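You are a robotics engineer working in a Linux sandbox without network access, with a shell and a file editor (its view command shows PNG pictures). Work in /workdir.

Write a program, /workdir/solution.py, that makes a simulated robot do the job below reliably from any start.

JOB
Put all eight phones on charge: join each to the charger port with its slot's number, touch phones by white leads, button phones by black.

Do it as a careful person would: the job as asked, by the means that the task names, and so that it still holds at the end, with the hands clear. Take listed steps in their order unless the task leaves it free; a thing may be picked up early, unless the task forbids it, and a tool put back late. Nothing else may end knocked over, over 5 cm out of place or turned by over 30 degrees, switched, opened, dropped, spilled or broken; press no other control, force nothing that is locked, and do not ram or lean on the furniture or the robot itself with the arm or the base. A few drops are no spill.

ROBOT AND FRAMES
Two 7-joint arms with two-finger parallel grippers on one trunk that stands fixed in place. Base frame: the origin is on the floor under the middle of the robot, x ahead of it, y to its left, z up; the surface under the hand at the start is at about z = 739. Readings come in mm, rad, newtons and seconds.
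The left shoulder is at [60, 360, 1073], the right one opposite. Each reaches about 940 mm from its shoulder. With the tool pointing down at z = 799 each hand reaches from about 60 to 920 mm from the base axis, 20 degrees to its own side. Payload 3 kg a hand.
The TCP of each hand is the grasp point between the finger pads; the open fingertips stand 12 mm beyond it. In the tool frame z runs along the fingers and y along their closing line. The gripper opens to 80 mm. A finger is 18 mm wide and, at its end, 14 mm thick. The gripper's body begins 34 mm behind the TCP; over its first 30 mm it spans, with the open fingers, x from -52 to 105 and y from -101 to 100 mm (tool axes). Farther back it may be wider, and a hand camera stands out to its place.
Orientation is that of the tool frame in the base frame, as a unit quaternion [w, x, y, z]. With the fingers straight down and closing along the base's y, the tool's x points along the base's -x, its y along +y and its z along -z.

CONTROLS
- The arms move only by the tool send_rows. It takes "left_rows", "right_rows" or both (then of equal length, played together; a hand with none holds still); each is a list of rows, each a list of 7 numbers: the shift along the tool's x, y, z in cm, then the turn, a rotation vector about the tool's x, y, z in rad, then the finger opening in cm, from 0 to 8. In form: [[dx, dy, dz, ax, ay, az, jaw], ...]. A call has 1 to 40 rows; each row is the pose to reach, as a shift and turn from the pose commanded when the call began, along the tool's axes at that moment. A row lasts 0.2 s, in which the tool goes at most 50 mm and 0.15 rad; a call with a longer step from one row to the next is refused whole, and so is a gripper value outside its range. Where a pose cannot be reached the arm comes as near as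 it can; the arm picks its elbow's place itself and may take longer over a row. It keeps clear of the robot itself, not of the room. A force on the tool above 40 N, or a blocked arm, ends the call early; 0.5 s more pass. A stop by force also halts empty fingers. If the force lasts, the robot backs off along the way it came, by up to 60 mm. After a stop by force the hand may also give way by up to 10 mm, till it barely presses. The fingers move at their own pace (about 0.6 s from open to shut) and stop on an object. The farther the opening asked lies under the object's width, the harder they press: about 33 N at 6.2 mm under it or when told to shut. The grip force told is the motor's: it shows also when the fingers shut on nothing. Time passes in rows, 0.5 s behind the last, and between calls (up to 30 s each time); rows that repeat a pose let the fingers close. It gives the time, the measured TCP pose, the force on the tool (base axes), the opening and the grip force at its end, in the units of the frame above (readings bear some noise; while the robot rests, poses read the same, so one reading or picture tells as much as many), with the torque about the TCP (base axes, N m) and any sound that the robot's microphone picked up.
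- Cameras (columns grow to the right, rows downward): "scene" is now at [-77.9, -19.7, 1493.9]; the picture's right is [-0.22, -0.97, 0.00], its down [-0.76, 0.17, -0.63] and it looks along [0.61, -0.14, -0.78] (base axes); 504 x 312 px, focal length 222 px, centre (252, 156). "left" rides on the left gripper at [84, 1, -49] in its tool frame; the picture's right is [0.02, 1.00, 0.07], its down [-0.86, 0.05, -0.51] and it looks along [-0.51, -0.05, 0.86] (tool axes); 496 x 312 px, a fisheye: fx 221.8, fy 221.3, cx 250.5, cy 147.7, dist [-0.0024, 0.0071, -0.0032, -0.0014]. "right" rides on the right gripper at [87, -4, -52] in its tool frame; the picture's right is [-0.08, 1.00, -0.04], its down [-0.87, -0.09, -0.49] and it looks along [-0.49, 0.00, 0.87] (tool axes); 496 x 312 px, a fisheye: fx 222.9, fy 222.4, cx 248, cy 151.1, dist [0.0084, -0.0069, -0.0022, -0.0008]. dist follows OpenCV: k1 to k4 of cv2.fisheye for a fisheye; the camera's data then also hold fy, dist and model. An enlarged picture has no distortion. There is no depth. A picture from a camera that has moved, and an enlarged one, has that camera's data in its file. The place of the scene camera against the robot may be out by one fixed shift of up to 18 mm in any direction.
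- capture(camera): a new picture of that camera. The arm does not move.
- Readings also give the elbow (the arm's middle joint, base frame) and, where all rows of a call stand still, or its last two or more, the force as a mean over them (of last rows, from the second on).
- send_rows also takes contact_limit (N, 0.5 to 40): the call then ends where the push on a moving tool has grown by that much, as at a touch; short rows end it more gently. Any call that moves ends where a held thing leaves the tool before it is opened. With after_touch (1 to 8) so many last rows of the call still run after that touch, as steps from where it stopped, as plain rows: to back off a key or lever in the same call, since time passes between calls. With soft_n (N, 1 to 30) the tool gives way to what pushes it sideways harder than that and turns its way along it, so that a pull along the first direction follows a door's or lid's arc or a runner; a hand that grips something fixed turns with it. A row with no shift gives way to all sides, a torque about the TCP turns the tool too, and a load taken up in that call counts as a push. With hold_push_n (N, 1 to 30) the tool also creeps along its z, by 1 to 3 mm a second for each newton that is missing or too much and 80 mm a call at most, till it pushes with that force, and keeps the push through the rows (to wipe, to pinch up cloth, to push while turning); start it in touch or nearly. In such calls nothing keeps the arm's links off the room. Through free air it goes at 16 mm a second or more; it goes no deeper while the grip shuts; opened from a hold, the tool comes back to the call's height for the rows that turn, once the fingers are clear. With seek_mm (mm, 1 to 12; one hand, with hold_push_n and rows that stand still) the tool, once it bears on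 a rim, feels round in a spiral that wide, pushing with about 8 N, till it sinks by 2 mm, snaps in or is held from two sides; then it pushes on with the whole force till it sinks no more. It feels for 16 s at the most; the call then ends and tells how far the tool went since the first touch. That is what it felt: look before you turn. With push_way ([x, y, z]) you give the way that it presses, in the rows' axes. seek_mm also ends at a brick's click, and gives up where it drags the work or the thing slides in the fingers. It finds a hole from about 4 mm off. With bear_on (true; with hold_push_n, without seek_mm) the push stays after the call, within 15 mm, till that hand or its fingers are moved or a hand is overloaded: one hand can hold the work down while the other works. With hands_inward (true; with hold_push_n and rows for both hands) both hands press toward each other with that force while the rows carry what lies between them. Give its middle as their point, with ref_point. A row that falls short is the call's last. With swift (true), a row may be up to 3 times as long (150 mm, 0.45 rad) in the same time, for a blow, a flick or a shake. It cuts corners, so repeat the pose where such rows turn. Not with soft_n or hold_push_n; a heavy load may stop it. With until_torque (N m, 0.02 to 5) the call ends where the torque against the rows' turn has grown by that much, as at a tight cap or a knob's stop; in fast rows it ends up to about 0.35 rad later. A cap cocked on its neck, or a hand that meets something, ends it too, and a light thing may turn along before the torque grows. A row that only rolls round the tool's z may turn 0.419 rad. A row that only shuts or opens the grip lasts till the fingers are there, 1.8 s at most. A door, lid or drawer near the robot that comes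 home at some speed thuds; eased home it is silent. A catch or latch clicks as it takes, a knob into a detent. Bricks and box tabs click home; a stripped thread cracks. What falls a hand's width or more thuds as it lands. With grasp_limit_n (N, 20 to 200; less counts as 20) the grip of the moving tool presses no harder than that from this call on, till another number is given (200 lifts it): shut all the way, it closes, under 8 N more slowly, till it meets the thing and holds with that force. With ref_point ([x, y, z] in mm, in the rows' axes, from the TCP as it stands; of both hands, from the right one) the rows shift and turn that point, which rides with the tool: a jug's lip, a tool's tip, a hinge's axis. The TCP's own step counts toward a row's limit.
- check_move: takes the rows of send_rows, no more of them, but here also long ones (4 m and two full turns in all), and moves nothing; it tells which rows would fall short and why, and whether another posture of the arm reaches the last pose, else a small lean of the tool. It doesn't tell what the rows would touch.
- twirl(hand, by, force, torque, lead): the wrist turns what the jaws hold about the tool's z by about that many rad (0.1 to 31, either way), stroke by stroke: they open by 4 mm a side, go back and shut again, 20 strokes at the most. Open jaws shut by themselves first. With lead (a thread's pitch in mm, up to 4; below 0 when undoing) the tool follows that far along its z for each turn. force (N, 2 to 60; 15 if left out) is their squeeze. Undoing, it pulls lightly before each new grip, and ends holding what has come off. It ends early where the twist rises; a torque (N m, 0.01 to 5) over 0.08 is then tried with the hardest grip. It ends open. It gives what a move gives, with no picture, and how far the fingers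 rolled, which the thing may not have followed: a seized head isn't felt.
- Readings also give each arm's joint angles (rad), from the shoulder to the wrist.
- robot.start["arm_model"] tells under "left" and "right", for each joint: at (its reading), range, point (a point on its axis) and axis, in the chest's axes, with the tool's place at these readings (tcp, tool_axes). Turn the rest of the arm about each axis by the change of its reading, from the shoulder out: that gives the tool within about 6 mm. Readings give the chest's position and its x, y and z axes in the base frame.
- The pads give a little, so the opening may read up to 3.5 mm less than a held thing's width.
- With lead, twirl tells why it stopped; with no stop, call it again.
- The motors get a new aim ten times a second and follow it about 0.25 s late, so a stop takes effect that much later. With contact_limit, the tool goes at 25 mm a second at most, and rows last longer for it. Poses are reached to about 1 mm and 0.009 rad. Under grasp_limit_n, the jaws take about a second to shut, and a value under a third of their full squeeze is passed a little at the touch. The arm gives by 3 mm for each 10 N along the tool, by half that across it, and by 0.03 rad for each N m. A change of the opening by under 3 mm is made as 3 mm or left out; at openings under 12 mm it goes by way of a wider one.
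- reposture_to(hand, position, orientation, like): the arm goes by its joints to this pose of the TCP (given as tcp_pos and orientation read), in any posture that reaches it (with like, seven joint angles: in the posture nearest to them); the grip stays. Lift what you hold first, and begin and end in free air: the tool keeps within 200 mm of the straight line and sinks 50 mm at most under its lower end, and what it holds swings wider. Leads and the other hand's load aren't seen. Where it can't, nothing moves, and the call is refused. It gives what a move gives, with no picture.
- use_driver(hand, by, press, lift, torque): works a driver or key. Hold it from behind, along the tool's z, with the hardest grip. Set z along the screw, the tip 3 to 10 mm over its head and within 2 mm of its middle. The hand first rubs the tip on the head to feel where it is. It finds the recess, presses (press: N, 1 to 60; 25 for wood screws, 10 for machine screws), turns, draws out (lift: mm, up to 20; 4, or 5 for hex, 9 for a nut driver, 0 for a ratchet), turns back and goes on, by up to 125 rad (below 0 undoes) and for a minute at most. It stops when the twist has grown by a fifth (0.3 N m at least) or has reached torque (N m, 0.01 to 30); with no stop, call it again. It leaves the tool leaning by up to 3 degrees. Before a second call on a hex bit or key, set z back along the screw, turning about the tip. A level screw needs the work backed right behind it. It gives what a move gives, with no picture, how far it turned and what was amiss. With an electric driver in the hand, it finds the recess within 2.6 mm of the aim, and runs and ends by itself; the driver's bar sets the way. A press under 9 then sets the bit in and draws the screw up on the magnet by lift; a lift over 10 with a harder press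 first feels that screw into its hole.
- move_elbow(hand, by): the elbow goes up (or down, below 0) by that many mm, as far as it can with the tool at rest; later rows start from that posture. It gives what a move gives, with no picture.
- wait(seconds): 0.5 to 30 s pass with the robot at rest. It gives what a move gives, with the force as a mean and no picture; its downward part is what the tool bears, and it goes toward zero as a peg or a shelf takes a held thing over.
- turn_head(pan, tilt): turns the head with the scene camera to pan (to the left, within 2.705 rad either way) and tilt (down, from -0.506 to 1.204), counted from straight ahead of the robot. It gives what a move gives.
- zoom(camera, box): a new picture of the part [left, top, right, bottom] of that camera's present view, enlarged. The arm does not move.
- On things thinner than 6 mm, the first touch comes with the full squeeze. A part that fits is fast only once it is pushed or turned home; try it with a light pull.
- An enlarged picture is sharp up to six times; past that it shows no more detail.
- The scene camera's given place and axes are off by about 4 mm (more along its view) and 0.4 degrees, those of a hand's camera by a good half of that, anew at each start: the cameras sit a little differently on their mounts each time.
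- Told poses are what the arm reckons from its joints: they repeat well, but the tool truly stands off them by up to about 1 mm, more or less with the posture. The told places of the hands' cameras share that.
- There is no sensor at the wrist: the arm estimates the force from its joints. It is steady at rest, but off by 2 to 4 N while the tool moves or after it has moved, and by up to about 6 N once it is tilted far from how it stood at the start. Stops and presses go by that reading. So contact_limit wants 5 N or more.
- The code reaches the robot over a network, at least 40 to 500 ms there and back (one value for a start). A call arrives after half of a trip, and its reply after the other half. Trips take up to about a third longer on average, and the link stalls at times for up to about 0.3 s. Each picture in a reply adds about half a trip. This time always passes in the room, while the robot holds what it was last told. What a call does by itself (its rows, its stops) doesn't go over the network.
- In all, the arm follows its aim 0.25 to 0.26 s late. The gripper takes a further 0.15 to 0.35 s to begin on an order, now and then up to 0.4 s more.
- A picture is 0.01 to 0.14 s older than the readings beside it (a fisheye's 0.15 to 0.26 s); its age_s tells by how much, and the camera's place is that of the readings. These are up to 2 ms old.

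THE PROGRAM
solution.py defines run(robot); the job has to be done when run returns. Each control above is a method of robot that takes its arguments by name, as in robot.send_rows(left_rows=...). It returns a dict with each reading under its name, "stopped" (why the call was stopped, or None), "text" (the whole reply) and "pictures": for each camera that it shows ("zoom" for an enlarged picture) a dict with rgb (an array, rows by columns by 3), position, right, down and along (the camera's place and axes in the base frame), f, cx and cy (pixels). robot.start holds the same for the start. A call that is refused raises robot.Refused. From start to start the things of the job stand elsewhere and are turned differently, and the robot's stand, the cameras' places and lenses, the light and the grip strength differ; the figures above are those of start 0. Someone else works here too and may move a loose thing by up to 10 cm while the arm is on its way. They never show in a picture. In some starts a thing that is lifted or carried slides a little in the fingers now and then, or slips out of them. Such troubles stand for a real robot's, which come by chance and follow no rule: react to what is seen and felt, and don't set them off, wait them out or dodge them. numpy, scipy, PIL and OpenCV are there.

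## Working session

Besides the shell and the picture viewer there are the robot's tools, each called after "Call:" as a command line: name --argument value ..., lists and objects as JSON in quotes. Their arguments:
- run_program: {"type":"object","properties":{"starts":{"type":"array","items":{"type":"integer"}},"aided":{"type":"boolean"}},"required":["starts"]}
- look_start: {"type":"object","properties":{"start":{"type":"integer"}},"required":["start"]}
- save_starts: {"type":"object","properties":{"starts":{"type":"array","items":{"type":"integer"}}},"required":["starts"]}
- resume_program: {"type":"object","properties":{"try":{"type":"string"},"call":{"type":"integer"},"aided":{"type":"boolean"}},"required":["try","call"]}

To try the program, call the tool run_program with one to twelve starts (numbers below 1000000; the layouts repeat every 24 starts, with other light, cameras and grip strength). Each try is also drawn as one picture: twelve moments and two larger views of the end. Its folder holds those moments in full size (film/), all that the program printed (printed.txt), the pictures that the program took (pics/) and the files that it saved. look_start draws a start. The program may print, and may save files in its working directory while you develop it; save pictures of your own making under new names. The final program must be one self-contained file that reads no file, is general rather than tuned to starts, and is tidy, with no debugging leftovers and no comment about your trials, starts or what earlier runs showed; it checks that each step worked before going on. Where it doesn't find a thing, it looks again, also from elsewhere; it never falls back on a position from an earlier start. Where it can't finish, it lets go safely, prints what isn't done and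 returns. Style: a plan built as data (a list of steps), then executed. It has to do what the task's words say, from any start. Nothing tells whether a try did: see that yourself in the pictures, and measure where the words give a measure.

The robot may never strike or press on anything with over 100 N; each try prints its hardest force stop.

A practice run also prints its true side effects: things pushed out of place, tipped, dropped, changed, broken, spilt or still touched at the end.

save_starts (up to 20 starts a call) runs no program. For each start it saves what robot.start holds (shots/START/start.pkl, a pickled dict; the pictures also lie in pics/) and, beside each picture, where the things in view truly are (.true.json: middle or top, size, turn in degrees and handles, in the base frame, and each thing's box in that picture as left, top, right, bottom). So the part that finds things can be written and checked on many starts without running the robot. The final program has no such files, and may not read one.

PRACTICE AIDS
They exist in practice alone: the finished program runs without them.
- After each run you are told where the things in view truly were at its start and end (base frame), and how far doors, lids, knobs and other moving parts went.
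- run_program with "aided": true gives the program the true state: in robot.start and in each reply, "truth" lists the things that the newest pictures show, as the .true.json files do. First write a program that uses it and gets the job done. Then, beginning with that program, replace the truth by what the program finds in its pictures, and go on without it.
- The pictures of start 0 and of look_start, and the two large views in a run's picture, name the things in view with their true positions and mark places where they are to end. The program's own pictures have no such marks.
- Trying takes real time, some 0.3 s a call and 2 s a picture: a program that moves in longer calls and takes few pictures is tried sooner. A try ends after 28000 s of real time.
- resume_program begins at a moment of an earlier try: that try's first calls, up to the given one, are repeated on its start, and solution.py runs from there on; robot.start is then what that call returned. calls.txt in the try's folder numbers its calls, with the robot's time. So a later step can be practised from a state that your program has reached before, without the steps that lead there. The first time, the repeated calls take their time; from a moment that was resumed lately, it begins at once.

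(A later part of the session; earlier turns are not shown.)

```bash
cd /workdir && cat parts/30_kin.py parts/40_view.py
```

```text
# ---------------------------------------------------------------- the arm's shape and reach

def hand_spheres():
    """Rows of x, y, z, radius in the tool frame that cover the gripper, opened to 22 mm."""
    body = [(x, y, z, 5) for y in np.linspace(-97, 97, 17)
            for x, z in ((-14, -39), (14, -39), (-21, -62), (21, -62), (-20, -115), (20, -115))]
    back_box = [(-50, y, z, 2) for y in (-16, 0, 16) for z in (-53, -70, -86)]
    camera = [(93, 0, -63, 20), (68, 0, -78, 9), (48, 0, -88, 9)]
    wrist = [(0, 0, z, 50) for z in (-135, -170, -207, -240)] + [(0, y, -138, 30) for y in (-62, 62)]
    fingers = [(x, side * y, z, 2) for side in (-1, 1) for x in (-7, 7)
               for y, z in ((10, 10), (23, 10), (23, -6), (35, -24))]
    return np.array(fingers + body + back_box + camera + wrist, float)


HAND, FINGERS = hand_spheres(), slice(16)


def placed(spheres, position, axes):
    return position[..., None, :] + spheres[:, :3] @ np.swapaxes(axes, -1, -2)


def hand_gap(pose, obstacles, jaw=22):
    spheres = HAND.copy()
    spheres[FINGERS, 1] += np.sign(spheres[FINGERS, 1]) * (jaw - 22) / 2
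    return gap(placed(spheres, *pose), HAND[:, 3], obstacles)


class Linkage:
    """Forward and inverse kinematics of one arm, for many postures at once."""

    LINK_RADII = vec(70, 70, 62, 62, 62, 62, 58, 58, 36, 36, 52, 52)

    def __init__(self, model, chest, frame):
        origin, axes = frame
        self.zero = np.array(model["at"])
        self.low, self.high = np.array(model["range"]).T
        self.points = (np.array(model["point"]) + chest - origin) @ axes
        self.axes = unit(np.array(model["axis"]) @ axes)
        self.tcp = (np.array(model["tcp"]) + chest - origin) @ axes
        self.tool = axes.T @ np.array(model["tool_axes"]).T
        self.cross = [np.cross(np.eye(3), axis) for axis in self.axes]

    def forward(self, q):
        """TCP, tool axes, joint places and joint axes of the postures q (n, 7)."""
        rot, shift = np.tile(np.eye(3), (len(q), 1, 1)), np.zeros((len(q), 3))
        points, axes = [], []
        for i, cross in enumerate(self.cross):
            points.append(rot @ self.points[i] + shift)
            axes.append(rot @ self.axes[i])
            angle = (q[:, i] - self.zero[i])[:, None, None]
            rot = rot @ (np.eye(3) + np.sin(angle) * cross + (1 - np.cos(angle)) * (cross @ cross))
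            shift = points[-1] - rot @ self.points[i]
        return rot @ self.tcp + shift, rot @ self.tool, np.stack(points, 1), np.stack(axes, 1)

    def pose(self, q):
        return tuple(part[0] for part in self.forward(q[None])[:2])

    def inverse(self, q, position, tool=None, steps=15, ease=0.0):
        """Postures near q that reach the pose, and which of them do.

        Without tool axes only the place counts; ease draws the joints off their ends.
        """
        weight = 0.0 if tool is None else 0.3
        for step in range(steps):
            tcp, now, points, axes = self.forward(q)
            twist = 0 * tcp if tool is None else rotvec_of(tool @ np.swapaxes(now, 1, 2))
            error = np.hstack([(position - tcp) / 1000, twist * weight])
            jac_t = np.concatenate([np.cross(axes, tcp[:, None] - points) / 1000, axes * weight], 2)
            jac = np.swapaxes(jac_t, 1, 2)
            drift = np.exp(8 * (self.low - q)) - np.exp(8 * (q - self.high))
            drift *= (ease if step < steps - 6 else 0) / (np.abs(drift).max(1, keepdims=True) + 0.03)
            rest = error[..., None] - jac @ drift[..., None]
            change = drift + (jac_t @ np.linalg.solve(jac @ jac_t + 1e-5 * np.eye(6), rest))[..., 0]
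            change /= np.maximum(1, np.abs(change).max(1, keepdims=True) / 0.3)
            q = np.clip(q + change, self.low + 0.01, self.high - 0.01)
        return q, np.linalg.norm(error, axis=1) < 3e-4

    def strain(self, q):
        return (np.exp(6 * (self.low - q)) + np.exp(6 * (q - self.high))).sum(-1)

    def link_centres(self, points, axes):
        """Centres of the spheres that cover the arm from the shoulder to the wrist."""
        shoulder, elbow, wrist = points[:, 1], points[:, 3], points[:, 5]
        handedness = np.sign(np.sum(axes[:, 4] * (wrist - elbow), 1, keepdims=True))
        fore, side = handedness * axes[:, 4], handedness * axes[:, 5]
        return np.stack([
            shoulder + 60 * axes[:, 1], shoulder - 60 * axes[:, 1],
            0.6 * shoulder + 0.4 * points[:, 2], 0.3 * shoulder + 0.7 * points[:, 2],
            elbow + 50 * axes[:, 3], elbow - 50 * axes[:, 3],
            wrist - 290 * fore, wrist - 220 * fore,
            wrist - 150 * fore + 70 * side, wrist - 80 * fore + 85 * side,
            wrist + 78 * side, wrist], 1)


# ---------------------------------------------------------------- pictures

def sample(image, pixels):
    """The image's values between its pixels, for columns and rows (..., 2)."""
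    flat = pixels.reshape(-1, 2).astype(np.float32)
    padded = np.resize(flat, (-(-len(flat) // 1024), 1024, 2))
    values = cv2.remap(image, padded, None, cv2.INTER_LINEAR, borderMode=cv2.BORDER_REPLICATE)
    return values.reshape(-1, *image.shape[2:])[:len(flat)].reshape(pixels.shape[:-1] + image.shape[2:])


class View:
    """An undistorted picture whose camera is placed in a given frame."""

    def __init__(self, picture, frame, mount_error=np.zeros(6)):
        origin, axes = frame
        told = np.column_stack([picture["right"], picture["down"], picture["along"]])
        self.picture = picture
        self.axes = axes.T @ told @ turn(mount_error[3:])
        self.place = (picture["position"] + told @ mount_error[:3] - origin) @ axes
        self.focal = picture["f"]
        self.middle = vec(picture["cx"], picture["cy"]) - 0.5
        self.size = vec(*picture["rgb"].shape[1::-1])
        self.blurred = {}

    def take_away(self, background):
        """Leave only what differs from an earlier view of the same box."""
        now, before = (np.sqrt(np.float32(view.picture["rgb"])) for view in (self, background))
        self.picture, self.blurred = {**self.picture, "rgb": (10 + now - before).clip(0) ** 2}, {}

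    def pixels(self, points):
        seen = (points - self.place) @ self.axes
        return self.middle + self.focal * seen[..., :2] / np.maximum(seen[..., 2:], 1)

    def shows(self, points, border=1):
        pixels = self.pixels(points)
        return ((pixels >= border) & (pixels <= self.size - 1 - border)).all(-1)

    def scale(self, point):
        """Pixels to a mm at a point."""
        return self.focal / np.linalg.norm(point - self.place)

    def at_pixels(self, pixels, blur):
        if blur not in self.blurred:
            self.blurred[blur] = cv2.GaussianBlur(self.picture["rgb"].astype(np.float32), (0, 0), blur)
        return sample(self.blurred[blur], pixels)

    def colours(self, points):
        return self.at_pixels(self.pixels(points), 0.7)

    def edge_fit(self, edges, blur):
        """From 0 to 1: how plainly the colour changes across each edge (..., 2, 3)."""
        blur = 1.5 ** round(np.log(np.clip(blur, 1, 12)) / np.log(1.5))
        ends = self.pixels(edges)
        run = ends[..., 1:, :] - ends[..., :1, :]
        across = unit(run[..., ::-1] * (1, -1)) * blur
        along = ends[..., :1, :] + run * vec(0.125, 0.375, 0.625, 0.875)[:, None]
        sides = [np.sqrt(self.at_pixels(along + way * across, blur)) for way in (-1, 1)]
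        step = np.linalg.norm((sides[0] - sides[1]).mean(-2), axis=-1)
        return step / (step + 1.5)

    def nearest_steps(self, edges):
        """For each edge: the pixel near its middle where the colour steps, and the way across, by its worth."""
        ends = self.pixels(edges)
        run = ends[:, 1] - ends[:, 0]
        across, offsets = unit(run[:, ::-1] * (1, -1)), span(5, 0.25)
        along = ends[:, :1] + run[:, None] * np.linspace(0.05, 0.95, 16)[:, None]
        profiles = self.at_pixels(along[:, None] + offsets[:, None, None] * across[:, None, None], 0.7).mean(2)
        steps = np.linalg.norm(profiles[:, 8:] - profiles[:, :-8], axis=-1)
        peak = (steps - 0.6 * steps.max(1, keepdims=True)).clip(0) + 1e-9
        strength = np.ptp(steps, axis=1) * np.linalg.norm(run, axis=1).clip(0, 30) / 30
        worth = strength / np.hypot(strength, 20) * self.shows(edges.mean(1), 6)
        return ends.mean(1) + across * (peak @ offsets[4:-4] / peak.sum(1))[:, None], across * worth[:, None]


def fit_outline(views, outline, limits, reach):
    """The values within their limits whose outline lies best on the views' edges, and how well.

    outline maps a view and values (n, k) to edges (n, m, 2, 3); reach tells how many mm it may be off.
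    """
    random = np.random.default_rng(0)
    tries = random.uniform(-1, 1, (500 * len(limits), len(limits)))
    centre = outline(views[0], tries[:1] * 0).mean((0, 1, 2))
    for width in np.geomspace(max(reach / 12, 0.3), 0.04, 4 * len(limits)):
        scores = np.mean([view.edge_fit(outline(view, tries * limits), width * view.scale(centre)).mean(1)
                          for view in views], 0)
        best = tries[np.argsort(0.01 * np.sum(tries ** 2, 1) - scores)[:20]]
        base, one, another = best[random.integers(20, size=(3, 250))]
        jitter = random.normal(0, width / reach, base.shape)
        tries = np.vstack([best, np.clip(base + 0.6 * (one - another) + jitter, -1, 1)])

    def misses(shares, steps):
        middles = [view.pixels(outline(view, shares[None] * limits)[0]).mean(1) for view in views]
        return np.concatenate([*(((middle - pixel) * across).sum(1)
                                 for middle, (pixel, across) in zip(middles, steps)), 0.5 * shares])

    shares = best[0]
    for _ in range(3):
        steps = [view.nearest_steps(outline(view, shares[None] * limits)[0]) for view in views]
        shares = least_squares(misses, shares, args=(steps,), bounds=(-1.5, 1.5), loss="cauchy", f_scale=0.5).x
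    return shares * limits, scores.max()


def charger_pattern(step):
    """The charger's top from above: white, with dark ports and numbers, on a darker bench."""
    x, y = np.moveaxis(grid(span(42, step), span(150, step)), -1, 0)
    off_port = np.where(np.abs(y) < 120, np.abs(y % 30 - 15), 99)
    pattern = np.where((np.abs(x + 3) < 27) & (np.abs(y) < 127), 1.0, 0.25)
    pattern[(np.abs(x) < 3) & (off_port < 6.5)] = 0.1
    pattern[(np.abs(x + 18) < 9) & (off_port < 4.5)] = 0.4
    return cv2.GaussianBlur(pattern.astype(np.float32), (0, 0), 0.8)


def match_charger(view, around, reach, yaws, rises, step):
    """Likeness, and the bench frame within the view's frame, of the best match."""
    pattern = charger_pattern(step)
    plane = grid(span(reach[0] + 42, step), span(reach[1] + 150, step), [CHARGER_TOP])[:, :, 0]
    best = (-1.0, None)
    for yaw in yaws:
        axes = turn(EZ * yaw)
        for rise in rises:
            points = plane @ axes.T + around + rise * EZ
            whiteness = view.colours(points).min(-1)
            likeness = cv2.matchTemplate(whiteness, pattern, cv2.TM_CCOEFF_NORMED)
            i, j = np.unravel_index(likeness.argmax(), likeness.shape)
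            top = points[i + pattern.shape[0] // 2, j + pattern.shape[1] // 2]
            if likeness[i, j] > best[0] and view.shows(top):
                best = (float(likeness[i, j]), (top - CHARGER_TOP * EZ, axes))
    return best
```

```bash
cd /workdir && cat parts/50_arm.py parts/60_station.py
```

```text
# ---------------------------------------------------------------- moving an arm

BASE = (np.zeros(3), np.eye(3))
PARKED = vec(-0.75, -0.45, 0, 2.25, 0, 1.35, 0)


def rest_of_robot(own, other, frame):
    """What one arm keeps out of: trunk, head, the arms' bases and the parked other arm."""
    origin, axes = frame
    trunk = [(-150, 0, z, 35) for z in range(800, 1500, 60)] + [(-105, 0, 1490, 70)]
    balls = [ball((vec(*place) - origin) @ axes, radius) for *place, radius in trunk]
    balls += [ball(linkage.points[0] - drop * EZ, 105) for linkage in (own, other) for drop in range(0, 321, 80)]
    tcp, _, points, joint_axes = other.forward(PARKED[None])
    links = other.link_centres(points, joint_axes)[0]
    balls += [ball(shoulder + 60 * EZ, 165) for shoulder in links[:2]] + [ball(tcp[0] + 70 * EZ, 170)]
    return balls + [ball(centre, radius + 45) for centre, radius in zip(links, Linkage.LINK_RADII)]


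def distinct(postures, costs, apart, most):
    """Indices of the cheapest postures that differ from each other."""
    kept, open_costs = [], costs.copy()
    while len(kept) < most and np.isfinite(open_costs).any():
        kept.append(open_costs.argmin())
        open_costs[np.abs(postures - postures[kept[-1]]).max(1) < apart] = np.inf
    return kept


@dataclass
class Way:
    """A hand's poses: an exact path in to where it takes hold, then free air, then an exact path."""
    opening: list
    through: list
    ending: list
    drags: bool = False


class Arm:
    """One arm with its camera, commanded in its own estimate of the bench frame."""

    def __init__(self, robot, name):
        self.robot, self.name = robot, name
        self.side = 1 if name == "left" else -1
        self.other = None
        self.reply = robot.start
        self.jaw = 80.0
        self.heard = ""
        self.mount_error = np.zeros(6)
        self.random = np.random.default_rng(0)
        self.set_frame(BASE)
        self.lens = robot.start["pictures"][name]
        camera = View(self.lens, BASE)
        self.lens_place = (camera.place - self.position) @ self.tool
        self.lens_axes = self.tool.T @ camera.axes

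    def set_frame(self, frame):
        start = self.robot.start
        chest = vec(*start["chest position"])
        self.frame = frame
        self.linkage = Linkage(start["arm_model"][self.name], chest, frame)
        self.position, self.tool = self.measured()
        other = Linkage(start["arm_model"]["right" if self.side > 0 else "left"], chest, frame)
        self.body = rest_of_robot(self.linkage, other, frame)

    def reading(self, what):
        return np.array(self.reply[f"{self.name}_{what}"], float)

    def measured(self):
        origin, axes = self.frame
        tool = Rotation.from_quat(np.roll(self.reading("orientation"), -1)).as_matrix()
        return (self.reading("tcp_pos") - origin) @ axes, axes.T @ tool

    @property
    def joints(self):
        return self.reading("joint angles")

    @property
    def opening(self):
        return float(self.reading("grip_width"))

    @property
    def force(self):
        return self.reading("contact_force") @ self.frame[1]

    @property
    def camera_place(self):
        return self.position + self.tool @ self.lens_place

    def look(self, point, radius):
        """An enlarged view of the surroundings of a point."""
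        seen = ((point - self.position) @ self.tool - self.lens_place) @ self.lens_axes
        off_axis = np.arctan2(np.hypot(*seen[:2]), seen[2])
        pixel = vec(self.lens["cx"], self.lens["cy"]) + self.lens["f"] * off_axis * unit(seen[:2])
        half = self.lens["f"] * np.arctan(radius / np.linalg.norm(seen))
        size = vec(*self.lens["rgb"].shape[1::-1])
        box = np.r_[np.clip(pixel - half, 0, size - 30), np.clip(pixel + half, 30, size)]
        reply = self.robot.zoom(camera=self.name, box=[int(round(v)) for v in box])
        return View(reply["pictures"]["zoom"], self.frame, self.mount_error)

    def rows(self, poses):
        rows, twist = [], np.zeros(3)
        for place, tool in poses:
            least = rotvec_of(self.tool.T @ tool)
            twist = min(least, least - 2 * np.pi * unit(least), key=lambda way: np.linalg.norm(way - twist))
            rows.append([*(place - self.position) @ self.tool / 10, *twist, self.jaw / 10])
        return {f"{self.name}_rows": np.array(rows).tolist()}

    def follow(self, poses, pace=20.0, jaw=None, rest=0, **options):
        """Go straight from pose to pose, at so many mm a row; False if stopped on the way."""
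        self.jaw = self.jaw if jaw is None else jaw
        track = in_steps([(self.position, self.tool), *poses], pace, 0.11)[1:]
        track += track[-1:] * rest
        for first in range(0, len(track), 24):
            part = track[first:first + 24]
            self.reply = self.robot.send_rows(**self.rows(part), **options)
            self.heard += self.reply.get("heard", "")
            if self.reply["stopped"] or "out of reach" in self.reply["text"]:
                if not self.reply["stopped"]: note("SHORT", self.reply["text"][:200], self.joints)  # dev
                self.position, self.tool = self.measured()
                return False
            self.position, self.tool = part[-1]
        return True

    def glide(self, *places, **options):
        return self.follow([(place, self.tool) for place in places or [self.position]], **options)

    def swing(self, q):
        """Go by the joints to a posture; False if refused or stopped."""
        position, tool = self.linkage.pose(q)
        origin, axes = self.frame
        quaternion = np.roll(Rotation.from_matrix(axes @ tool).as_quat(), 1)
        try:
            self.reply = self.robot.reposture_to(
                hand=self.name, position=(origin + axes @ position).tolist(),
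                orientation=quaternion.tolist(), like=q.tolist())
        except self.robot.Refused:
            note("  from", self.name, self.joints, "to", q, position)  # dev
            self.reply = {**self.reply, "stopped": None}
            return False
        self.heard += self.reply.get("heard", "")
        self.position, self.tool = self.measured() if self.reply["stopped"] else (position, tool)
        return not self.reply["stopped"]

    def spheres(self, q):
        tcp, tool, points, axes = self.linkage.forward(q)
        centres = np.concatenate([self.linkage.link_centres(points, axes), placed(HAND, tcp, tool)], 1)
        return centres, np.r_[Linkage.LINK_RADII, HAND[:, 3]]

    def bulk(self):
        """The arm as it stands, as obstacles for the other one."""
        centres, radii = self.spheres(self.joints[None])
        balls = [ball(centre, radius + 8) for centre, radius in zip(centres[0], radii) if radius > 15]
        gripper = [vec(0, y, -70) for y in (-72, -24, 24, 72)] + [vec(0, 0, -25)]
        return balls + [ball(self.position + self.tool @ place, 40) for place in gripper]

    def room(self, q, obstacles):
        """For each posture, its gap to the bench, the obstacles and the robot with its other arm parked."""
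        centres, radii = self.spheres(q)
        links = np.arange(len(radii)) < len(Linkage.LINK_RADII)
        padded = radii + 10 * links
        gaps = [gap(centres, padded, obstacles), (centres[..., 2] - padded).min(1) + 3,
                gap(centres[:, links], radii[links], [OVER_PHONES])]
        centres, radii = centres[:, radii > 15], radii[radii > 15]
        from_shoulder = np.linalg.norm(centres[:, None, 8:] - centres[:, :2, None], axis=-1)
        gaps += [(from_shoulder - radii[8:]).min((1, 2)) - 93, gap(centres[:, 4:], radii[4:], self.body)]
        return np.min(gaps, 0)

    def strains(self, q, track, obstacles=FIXTURES, least_room=0):
        """How hard rows along the track would be from each posture; endless if they would fail."""
        worst = np.zeros(len(q))
        for pose in track if len(q) else ():
            was, (q, good) = q, self.linkage.inverse(q, *pose, 6)
            good &= (np.abs(q - was).max(1) < 0.7) & (self.room(q, obstacles) > least_room)
            worst = np.maximum(worst, np.where(good, self.linkage.strain(q), np.inf))
            if np.isinf(worst).all():
                break
        return worst

    def postures(self, poses, obstacles=FIXTURES):
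        """Postures at the first pose from which rows lead on through the rest, the handiest first."""
        linkage, track = self.linkage, in_steps(poses, 40, 0.25)
        if min(hand_gap(pose, obstacles) for pose in track) <= 0:
            return np.zeros((0, 7))
        seeds = np.vstack([self.joints, self.joints + self.random.normal(0, 0.7, (24, 7)),
                           self.random.uniform(linkage.low, linkage.high, (70, 7))]).clip(linkage.low, linkage.high)
        q = np.vstack([q[good] for q, good in (linkage.inverse(seeds, *track[0], 35, ease) for ease in (0, 0.1))])
        costs = 8 * self.strains(q, track, obstacles) + np.linalg.norm(q - self.joints, axis=1)
        return q[distinct(q, costs, 0.25, 20)]

    def plans(self, way, last=None):
        """Chains of postures from where the way's opening begins to where its ending does, and their costs."""
        linkage = self.linkage
        if not len(self.postures(way.opening[-1:])):
            return np.zeros((0, 1, 7)), vec()
        last = self.postures(way.ending) if last is None else last[None]
        chains, costs = last[:, None], self.strains(last, in_steps(way.ending, 40, 0.25), least_room=-6)
        stations = in_steps([way.opening[0], *way.through, way.ending[0]], 125, 0.55)[:-1]
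        for index, (place, tool) in list(enumerate(stations))[::-1]:
            if not len(chains):
                break
            parents = np.arange(240) % len(chains)
            wild = self.random.uniform(0, 1, (2, 240, 1)) * (np.arange(240) >= len(chains))[:, None]
            chains, costs = chains[parents], costs[parents]
            jitter = wild[0] * self.random.normal(0, 0.5, (240, 7))
            tilts = wild[1] * self.random.normal(0, 0.25 * (index > 0), (240, 3))
            q, good = linkage.inverse(chains[:, 0] + jitter, place, turn(tilts) @ tool, 11)
            step = np.abs(q - chains[:, 0]).max(1)
            room = np.minimum(self.room(q, FIXTURES), self.room((q + chains[:, 0]) / 2, FIXTURES))
            tolls = (0.05 * (linkage.strain(q) + step ** 2) + 0.3 * np.linalg.norm(tilts, axis=1)
                     + 0.002 * (25 - room).clip(0))
            costs = np.where(good & (step < 0.9) & (room > 0), costs + tolls, np.inf)
            kept = distinct(q, costs, 0.3, 40)
            chains, costs = np.concatenate([q[kept, None], chains[kept]], 1), costs[kept]
        costs = costs + self.strains(chains[:, 0], in_steps(way.opening, 40, 0.25))
        kept = distinct(chains[:, 0], costs, 0.1, 30)
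        return chains[kept], costs[kept]

    def onward(self, through, ending):
        """A chain of postures from here through free air to where the ending begins; empty if there is none."""
        chains, _ = self.plans(Way(ending, through[::-1], [(self.position, self.tool)]), self.joints)
        return list(chains[0][-2::-1]) if len(chains) else []

    def route(self, goal, obstacles, margin):
        """A few postures that lead to the goal, found on a roadmap of raised postures between."""
        linkage, random = self.linkage, self.random
        ends = np.array([self.joints, goal])
        tips, end_room = linkage.forward(ends)[0], self.room(ends, obstacles)
        share = random.uniform(-0.3, 1.3, (70, 1)).clip(0, 1)
        wild = random.uniform(0, 1, (70, 1)) ** 2
        places = tips[0] + share * (tips[1] - tips[0]) + wild * random.normal(0, 100, (70, 3))
        places[:, 2] = random.uniform(places[:, 2].clip(0, 420), 480)
        nodes = ends[0] + share * (ends[1] - ends[0]) + wild * random.normal(0, 0.7, (70, 7))
        nodes = linkage.inverse(nodes.clip(linkage.low, linkage.high), places, None, 16, 0.05)[0]
        nodes = np.vstack([ends, nodes[self.room(nodes, obstacles) > margin]])

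        def passable(start, end):
            q = np.linspace(start, end, 3 + int(np.abs(end - start).max() / 0.06))
            tcp, tool = linkage.forward(q)[:2]
            needed = (end_room - 3 + 0.1 * np.linalg.norm(tcp[:, None] - tips, axis=-1)).min(1)
            stray = np.linalg.norm(tcp[:, None] - np.linspace(tcp[0], tcp[-1], 20), axis=-1).min(1)
            return (stray.max() < 130 and tool[:, 2, 2].max() < max(0, *tool[[0, -1], 2, 2] + 0.05)
                    and tcp[:, 2].min() > tcp[[0, -1], 2].min() - 30
                    and (self.room(q, obstacles) >= np.minimum(needed, margin)).all())

        tolls = 0.25 + 2 * linkage.strain(nodes)
        lengths = np.linalg.norm(nodes[:, None] - nodes, axis=-1) + tolls + tolls[:, None]
        while True:
            toward_goal = dijkstra(lengths, indices=1, return_predecessors=True)[1]
            way = [0]
            while way[-1] != 1:
                if toward_goal[way[-1]] < 0:
                    return None
                way.append(toward_goal[way[-1]])
            shut = [(i, j) for i, j in zip(way, way[1:]) if not passable(nodes[i], nodes[j])]
            if not shut:
                return nodes[way[1:]]
            for i, j in shut:
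                lengths[i, j] = lengths[j, i] = 0

    def edge_over(self, q, obstacles):
        """Go by rows to where a posture has the tool, if that way is free."""
        pose = self.linkage.pose(q)
        passed = [self.joints[None]]
        for step in in_steps([(self.position, self.tool), pose], 20, 0.11):
            passed.append(self.linkage.inverse(passed[-1], *step, 6)[0])
        room = self.room(np.vstack(passed), obstacles)
        note("edge_over", room.min(), room[[0, -1]], passed[-1][0] - q)  # dev
        return room.min() > min(10, room[0] - 3, room[-1] - 3) and self.follow([pose])

    def can_follow(self, poses, least_room=-6):
        poses = [(self.position, self.tool), *poses]
        if np.isinf(self.strains(self.joints[None], in_steps(poses, 40, 0.25), least_room=least_room)[0]):
            return False
        reply = self.robot.check_move(**self.rows(in_steps(poses, 1000, 0.6)[1:41]))
        if "every row" not in reply["text"]: note("CANNOT", reply["text"])  # dev
        return "fall short" not in reply["text"]

    def travel(self, goals, obstacles=WITH_CORDS):
        """Go through free air to one of the postures."""
        obstacles = obstacles + self.other.bulk()
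        for goal in goals[:3]:
            for margin in (20, 20, 12, 5, 0):
                stops = self.route(goal, obstacles, margin)
                if stops is None:
                    note("no route", margin, self.joints, goal)  # dev
                    continue
                if all(self.swing(q) or not self.reply["stopped"] and self.edge_over(q, obstacles) for q in stops):
                    return True
                if self.reply["stopped"]:
                    raise Setback(f"the {self.name} arm met something on its way")
                if margin < 20:
                    break
        return False

    def park(self):
        if np.abs(self.joints - PARKED).max() > 0.2 and not (
                self.travel([PARKED] * 2) or self.travel([PARKED], FIXTURES) or self.swing(PARKED)):
            raise Setback(f"the {self.name} arm finds no way back")

    def set_out(self, way, chains, costs):
        """Go to the beginning of a way; returns the chain of postures that leads on from there, if any."""
        costs = costs + np.linalg.norm(chains[:, 0] - self.joints, axis=1) / 10
        for chain in chains[distinct(chains[:, 0], costs, 0.4, 3)]:
            if self.travel(chain[:1]) and self.can_follow(way.opening[1:]):
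                return list(chain)
        return []


def best_plans(choices):
    """Of some arms with a way each, those that have plans, with these; an easy one ends the search."""
    found = []
    for arm, way in choices:
        chains, costs = arm.plans(way)
        note("plans", arm.name, costs[:3])  # dev
        if len(costs):
            found.append((arm, way, chains, costs))
            if costs[0] < 0.4 + 0.1 * len(found):
                break
    return sorted(found, key=lambda plan: plan[3][0])


def begin(arm, way):
    """Go to the beginning of a way; returns the chain of postures that leads on from there."""
    for plan in best_plans([(arm, way)] * 3):
        chain = arm.set_out(*plan[1:])
        if chain:
            return chain
    raise Setback(f"the {arm.name} hand finds no way for the plug")


# ---------------------------------------------------------------- finding the station

def find_station(robot, arms):
    """Find the charger with the head's camera, turning the head if need be."""
    pan, tilt = robot.start["head pan, tilt"]
    size = vec(*robot.start["pictures"]["scene"]["rgb"].shape[1::-1])
    box = np.r_[size // 4, 3 * size // 4].astype(int).tolist()
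    for aside, lower in ((0, 0), (0.4, 0), (-0.4, 0), (0, 0.25), (0, -0.25), (0.8, 0), (-0.8, 0)):
        if aside or lower:
            robot.turn_head(pan=pan + aside, tilt=min(tilt + lower, 1.2))
        view = View(robot.zoom(camera="scene", box=box)["pictures"]["zoom"], BASE)
        likeness, frame = match_charger(view, vec(500, -50, BENCH_HEIGHT), (220, 450),
                                        np.radians(span(24, 3)), [0], 3)
        if likeness > 0.65:
            for arm in arms:
                arm.set_frame(frame)
            return
    raise Setback("the charger is nowhere to be seen")


def find_rim(view, place, rim, limits):
    """Where the mouth of a port or socket shows near its place, and how plainly."""
    shift, score = fit_outline([view], lambda view, shifts: place + rim + shifts[:, None, None], limits, limits.max())
    return place + shift, score


def sight_station(arm):
    """Pictures of the ports and sockets with the hand turned several ways."""
    stands = [(vec(20, 0, 290), attitude(np.pi, 0.2)), (vec(60, 0, 260), attitude(np.pi, 0)),
              (vec(110, 0, 270), attitude(arm.side * 1.9, 0.3)),
              (vec(110, 0, 270), attitude(-arm.side * 1.9, 0.3)),
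              (vec(30, 0, 250), attitude(np.pi, -0.6))]
    sights = [(CHARGER_TOP * EZ, 130), (vec(128, 88, 144), 85), (vec(128, -88, 144), 85)]
    likeness, pictures = 0.0, []
    arm.other.park()
    for stand in stands:
        if not arm.travel(arm.postures([stand]), FIXTURES):
            continue
        if likeness < 0.65:
            likeness, frame = match_charger(arm.look(CHARGER_TOP * EZ, 190), 0 * EZ, (50, 50),
                                            np.radians(span(4, 0.5)), span(21, 3), 2)
            arm.set_frame(nested(arm.frame, frame) if likeness >= 0.65 else arm.frame)
        else:
            pictures += [arm.look(middle, radius).picture for middle, radius in sights
                         if unit(arm.camera_place - middle)[2] > 0.55]
    return pictures


def fit_station(arms, pictures, reach):
    """Fit the bench frame and the seats of the hands' cameras to the ports and sockets.

    Returns the places of the sockets and the usual miss.
    """
    first_frame, sightings = arms[-1].frame, []
    for hand, arm in enumerate(arms):
        for picture in pictures[hand]:
            view = View(picture, arm.frame, arm.mount_error)
            for index, (place, rim) in enumerate(LANDMARKS):
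                if view.shows(place, 25) and unit(view.place - place)[2] > 0.55:
                    found, score = find_rim(view, place, rim, vec(reach, reach, 0))
                    if score > 0.4:
                        sightings.append((hand, picture, index, view.pixels(found), view.scale(found)))
        if sum(sighting[0] == hand for sighting in sightings) < 12:
            raise Setback(f"the {arm.name} hand sees too little of the station")

    def misfit(values):
        frame = nested(first_frame, (values[:3], turn(EZ * values[3] / 300)))
        mount_errors = values[4:16].reshape(2, 6) / (1, 1, 1, 300, 300, 300)
        places = np.array([place for place, _ in LANDMARKS])
        places[8:] = places[8:] @ turn(EZ * values[16] / 300) + values[17:]
        misses = [(View(picture, frame, mount_errors[hand]).pixels(places[index]) - pixel) / scale
                  for hand, picture, index, pixel, scale in sightings]
        doubts = values[4:] * np.r_[([0.25] * 3 + [0.5] * 3) * 2, [0.8] * 4]
        return np.r_[np.ravel(misses), doubts], frame, mount_errors, places

    best = least_squares(lambda values: misfit(values)[0], np.zeros(20), loss="soft_l1", f_scale=0.3)
    misses, frame, mount_errors, places = misfit(best.x)
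    for arm, arm.mount_error in zip(arms, mount_errors):
        arm.set_frame(frame)
    note("calibrated", len(sightings), np.median(np.abs(misses)), (np.abs(misses) > 1.5).sum(), best.x, frame[0], rotvec_of(frame[1])[2])  # dev
    return dict(zip(SOCKETS, places[8:])), np.median(np.abs(misses))


def calibrate(arms):
    """Settle the bench frame with the hands' cameras; returns the places of the sockets."""
    pictures = [sight_station(arm) for arm in arms]
    fit_station(arms, pictures, 9)
    sockets, miss = fit_station(arms, pictures, 3)
    if miss > 0.7:
        raise Setback("the pictures of the station do not agree")
    return sockets
```

```bash
cd /workdir && cat parts/65_chart.py
```

```text
# ---------------------------------------------------------------- finding the leads

MAP = grid(np.arange(-230, 330), np.arange(-520, 520), [4])[:, :, 0]
OVER_LANE, OVER_SIDE, OVER_BACK = vec(0, 215, 390), vec(110, 230, 390), vec(185, 90, 410)


def hidden(points, eye, boxes):
    """Which points have one of the boxes between them and the eye."""
    result = np.zeros(points.shape[:-1], bool)
    for row in boxes:
        ends = [(row[:3] + way * (row[3:6] + 2) - points) / (eye - points + 1e-6) for way in (-1, 1)]
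        result |= np.minimum(*ends).max(-1).clip(0) < np.maximum(*ends).min(-1)
    return result


def plug_pattern(kind, on_edge):
    """Points on and around a lying plug, and how much of each it covers."""
    width, pin_width = (kind.thick + 1, kind.pin_thick + 1) if on_edge else (kind.width, kind.pin_width)
    points = grid(np.arange(-46, 23), span(14, 1), [0]).reshape(-1, 3)
    x, y = points[:, 0], np.abs(points[:, 1])
    half = np.select([x > kind.pin, x > 0, x >= -BODY, x >= -BODY - SLEEVE],
                     [-9, pin_width / 2, width / 2 + 0.3, 2.8], 1.7)
    cover = cv2.GaussianBlur(np.clip(half - y + 0.5, 0, 1).reshape(69, 29), (0, 0), 0.9).ravel()
    near = (x < kind.pin + 8) & (y < np.where(x < -BODY - SLEEVE, 7, width / 2 + 5))
    return points[near], cover[near]


class Chart:
    """The bench from above, a pixel to the mm, with the leads that stand out from it."""

    def __init__(self, views):
        image, total = np.zeros(MAP.shape), np.zeros(MAP.shape[:2])
        for view in views:
            pixels = view.pixels(MAP)
            weight = np.clip(np.minimum(pixels, view.size - 1 - pixels).min(-1) / 30, 0, 1)
            weight *= (view.focal / 500) ** 4
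            image += view.at_pixels(pixels, 0.7) * weight[..., None]
            total += weight
        eye = views[0].place
        self.side = int(np.sign(eye[1]))
        screens = [*CHARGER, RACK, *PHONES + ball((BODY + SLEEVE) * EZ, 0), MAINS_CORD]
        self.seen = (total > 0) & ~hidden(MAP, eye, screens)
        self.seen &= MAP[..., 1] * self.side > np.where(MAP[..., 0] < -30, -110, -40)
        self.bench = self.seen & ((MAP[..., :2] > BENCH_TOP[0]) & (MAP[..., :2] < BENCH_TOP[1])).all(-1)
        self.image = image / (total[..., None] + 1e-9)
        red, green, blue = np.moveaxis(np.log(self.image + 8), -1, 0)
        self.bright = self.standing_out((green + blue) / 2)
        self.dark = self.standing_out(-red)
        self.grey = self.standing_out(blue - red)
        self.cords = {"white": self.bright.clip(0, 1),
                      "black": np.sqrt(self.dark.clip(0) * (self.grey + 0.03).clip(0))}
        covered = (self.bright > 0.45) | (self.grey * (self.dark.clip(0) + 0.3) > 0.08)
        self.clutter = np.float32(covered & self.bench)
        self.chargers, self.ends, self.traced = [], [], {}

    def standing_out(self, layer):
        """A layer less the bare bench around each point."""
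        usual = np.median(layer[self.bench])
        coded = np.where(self.bench, np.clip(128 + 110 * (layer - usual), 0, 255),
                         255 * (MAP.sum(-1) % 2))
        ground = (cv2.medianBlur(coded.astype(np.uint8), 51) - 127.5) / 110 + usual
        return ((layer - ground) * self.seen).astype(np.float32)

    @staticmethod
    def read(layer, points):
        return sample(layer, (points - MAP[0, 0])[..., 1::-1])

    def plug_near(self, spot, kind, colour, on_edge):
        """The plug of that kind which matches best around a spot."""
        layer = self.bright if colour == "white" else self.grey
        points, cover = plug_pattern(kind, on_edge)
        points = points + BODY / 2 * EX
        yaw = 0.0
        for shifts, turns, stride in ((grid(span(21, 3), span(2, 2), [0]), span(180, 10), 3),
                                      (grid(span(2, 1), span(1.5, 0.75), [0]), span(8, 2), 1)):
            shifts, yaws = shifts.reshape(-1, 3), yaw + np.radians(turns)
            across = np.swapaxes(turn(yaws[:, None] * EZ), 1, 2)
            values = self.read(layer, spot + (shifts[:, None] + points[::stride]) @ across[:, None])
            values = values.clip(-0.05)
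            likeness = (unit(values - values.mean(-1, keepdims=True))
                        @ unit(cover[::stride] - cover[::stride].mean()))
            i, j = np.unravel_index(likeness.argmax(), likeness.shape)
            spot, yaw = spot + shifts[j] @ across[i], yaws[i]
        place = vec(*spot[:2], kind.thick / 2) + BODY / 2 * heading(yaw)
        return Plug(kind, colour, place, yaw, likeness[i, j])

    def likely_plugs(self, colour):
        """What looks like loose plugs of one colour."""
        layer, faintest = (self.bright, 0.4) if colour == "white" else (self.grey, 0.1)
        disc = cv2.getStructuringElement(cv2.MORPH_ELLIPSE, (7, 7))
        thick = cv2.GaussianBlur(cv2.morphologyEx(layer * self.bench, cv2.MORPH_OPEN, disc), (0, 0), 6)
        peaks = (thick == cv2.dilate(thick, np.ones((9, 9)))) & (thick > faintest / 2)
        found = [self.plug_near(spot, kind, colour, on_edge)
                 for spot in MAP[peaks][np.argsort(-thick[peaks])[:40]]
                 for kind in (CHARGER_PLUG, PHONE_PLUGS[colour]) for on_edge in (False, True)]
        kept = []
        for plug in sorted(found, key=lambda plug: -plug.likeness):
            tail = plug.at(np.arange(-45, -10)[:, None])
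            is_white = np.median(self.read(self.bright, tail)) > 0.45
            apart = [np.linalg.norm(plug.at(-BODY / 2) - other.at(-BODY / 2)) for other in kept]
            whole = self.read(np.float32(self.seen), plug.at(vec(3, -12, -27)[:, None])).min() > 0.5
            if plug.likeness > 0.72 and whole and is_white == (colour == "white") and min(apart, default=99) > 10:
                kept.append(plug)
        return kept

    def trace(self, plug, end=None):
        """The cord from a plug on, in steps of 4 mm, and how plainly it shows (up to an end plug)."""
        layer, in_sight = self.cords[plug.colour], np.float32(self.bench)
        full = np.median(self.read(layer, plug.at(-BODY - SLEEVE - np.arange(8)[:, None]))) + 1e-3
        tracks, angles, scores = plug.at(-BODY - SLEEVE)[None, None], vec(plug.yaw + np.pi), vec(0)
        bends, last_bends, arrivals = span(0.45, 0.05), vec(0), []
        for step in range(1, int(CORD / 4) + 5):
            tried = angles[:, None] + bends
            points, aside = tracks[:, -1:] + 4 * heading(tried), 4 * heading(tried + np.pi / 2)
            on, left, right = (np.minimum(self.read(layer, points + way * aside) / full, 1.1)
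                               for way in (0, 1, -1))
            gain = np.where(self.read(in_sight, points) > 0.5, on - 0.4 * np.minimum(left, right), 0.55)
            totals = scores[:, None] + gain - 2 * bends ** 2 - 12 * (bends - last_bends[:, None]) ** 2
            if end:
                to_go = np.linalg.norm(points - end.at(-BODY - SLEEVE), axis=-1)
                totals -= 0.3 * (to_go - max(CORD + 8 - 4 * step, 5)).clip(0)
            order = np.argsort(-totals, axis=None)[:4000]
            cells = np.rint(np.dstack([points[..., :2] / 2.5, tried / 0.2])).reshape(-1, 3)[order]
            order = order[np.sort(np.unique(cells @ (1e6, 1e3, 1), return_index=True)[1])[:700]]
            i, j = np.unravel_index(order, totals.shape)
            tracks = np.concatenate([tracks[i], points[i, j, None]], 1)
            angles, scores, last_bends = tried[i, j], totals[i, j], bends[j]
            if end and abs(4 * step - CORD) < 20:
                there = (to_go[i, j] < 5) & (np.cos(angles - end.yaw) > 0.8)
                arrivals += list(zip(tracks[there], scores[there] / step))
        return max(arrivals, key=lambda arrival: arrival[1], default=(tracks[0], 0.0))

    def cord(self, plug):
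        """Points along a plug and its cord, 4 mm apart."""
        if plug not in self.traced:
            self.traced[plug] = np.vstack([plug.at(-np.arange(0, BODY + SLEEVE, 4)[:, None]), self.trace(plug)[0]])
        return self.traced[plug]

    def partner(self, plug):
        """The end that the cord from a charger plug leads to, if it shows."""
        scores = {end: self.trace(plug, end)[1] for end in self.ends}
        note("partners", plug.place[:2].round(), [round(float(t), 2) for t in scores.values()])  # dev
        return max((end for end in scores if scores[end] > 0.7), key=scores.get, default=None)

    def others(self, plug):
        """Where leads lie, but for the one with this plug."""
        cord, layer = self.cord(plug), self.clutter.copy()
        far_plug = cord[-1] + unit(cord[-1] - cord[-5]) * vec(-12, 24)[:, None]
        for line, width in ((cord, 8), (plug.at(vec(8, -20)[:, None]), 22), (far_plug, 22)):
            cv2.polylines(layer, [np.int32(np.rint(line - MAP[0, 0]))[:, 1::-1].copy()], False, 0, width)
        return layer

    def crossings(self, plug):
        """How far behind a plug's front other leads lie on its lead, or may do so."""
        cord = self.cord(plug)
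        line = np.linspace(cord[:-1], cord[1:], 4, False, axis=1).reshape(-1, 3)
        aside = np.cross(EZ, unit(np.gradient(line, axis=0)))
        layer = self.cords[plug.colour]
        alike = self.others(plug) * (layer > 0.5 * np.median(self.read(layer, line)))
        left, right = (self.read(alike, line + way * aside) > 0.5 for way in (7, -7))
        crossed = (left | right) & np.all([np.convolve(side, np.ones(61), "same") > 1 for side in (left, right)], 0)
        if plug.colour == "black":
            section = self.read(self.bright * self.bench, line + span(2, 1)[:, None, None] * aside)
            crossed |= (section.max(0) > 0.45) & (section.min(0) > 0.2 * np.median(section.min(0)))
        return 4 + np.flatnonzero(crossed[4:int(CORD)])

    def littered(self, centre, yaw, along, across, but=None):
        """How many square mm of leads lie in two strips beside a line, but for the lead with a given plug."""
        points = grid(np.arange(*along), np.r_[np.arange(*across), -np.arange(*across)], [0])
        points = centre + points.reshape(-1, 3) @ turn(EZ * yaw).T
        return int(np.sum(self.read(self.others(but) if but else self.clutter, points) > 0.5))


def survey(arms, side, stand, colour):
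    """Chart one side of the bench with its plugs of one colour, by that side's arm if it reaches the stand."""
    pose = stand * (1, side, 1), attitude(side * np.pi / 2, 0.2)
    tiles = [(50, 200, 340), (-75, 90, 165), (-75, 340, 165), (180, 340, 165), (200, 120, 165)]
    for arm in sorted(arms, key=lambda arm: arm.side != side):
        goals = arm.postures([pose], WITH_CORDS)
        if len(goals):
            arm.other.park()
        if arm.travel(goals):
            chart = Chart([arm.look(vec(x, side * y, 0), radius) for x, y, radius in tiles])
            cv2.imwrite(f"chart{'RLL'[side + 1]}{CALLS[0]:04d}.png", chart.image[::-1, ::-1, ::-1].astype(np.uint8))  # dev
            for likely in chart.likely_plugs(colour)[:6]:
                plug, score = recognise([arm.look(likely.at(-10), 60)], likely, vec(5, 3, 0, 1.57, 0.2, 0.12))
                if plug.likeness + score > 1.25:
                    (chart.chargers if plug.kind is CHARGER_PLUG else chart.ends).append(replace(plug, pitch=0.0))
            note("plugs", [(p.kind.width, *p.place[:2].round().astype(int).tolist(), round(np.degrees(p.yaw)), round(np.degrees(p.roll)), round(float(p.likeness), 2)) for p in chart.chargers + chart.ends])  # dev
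            return chart
    return None
```

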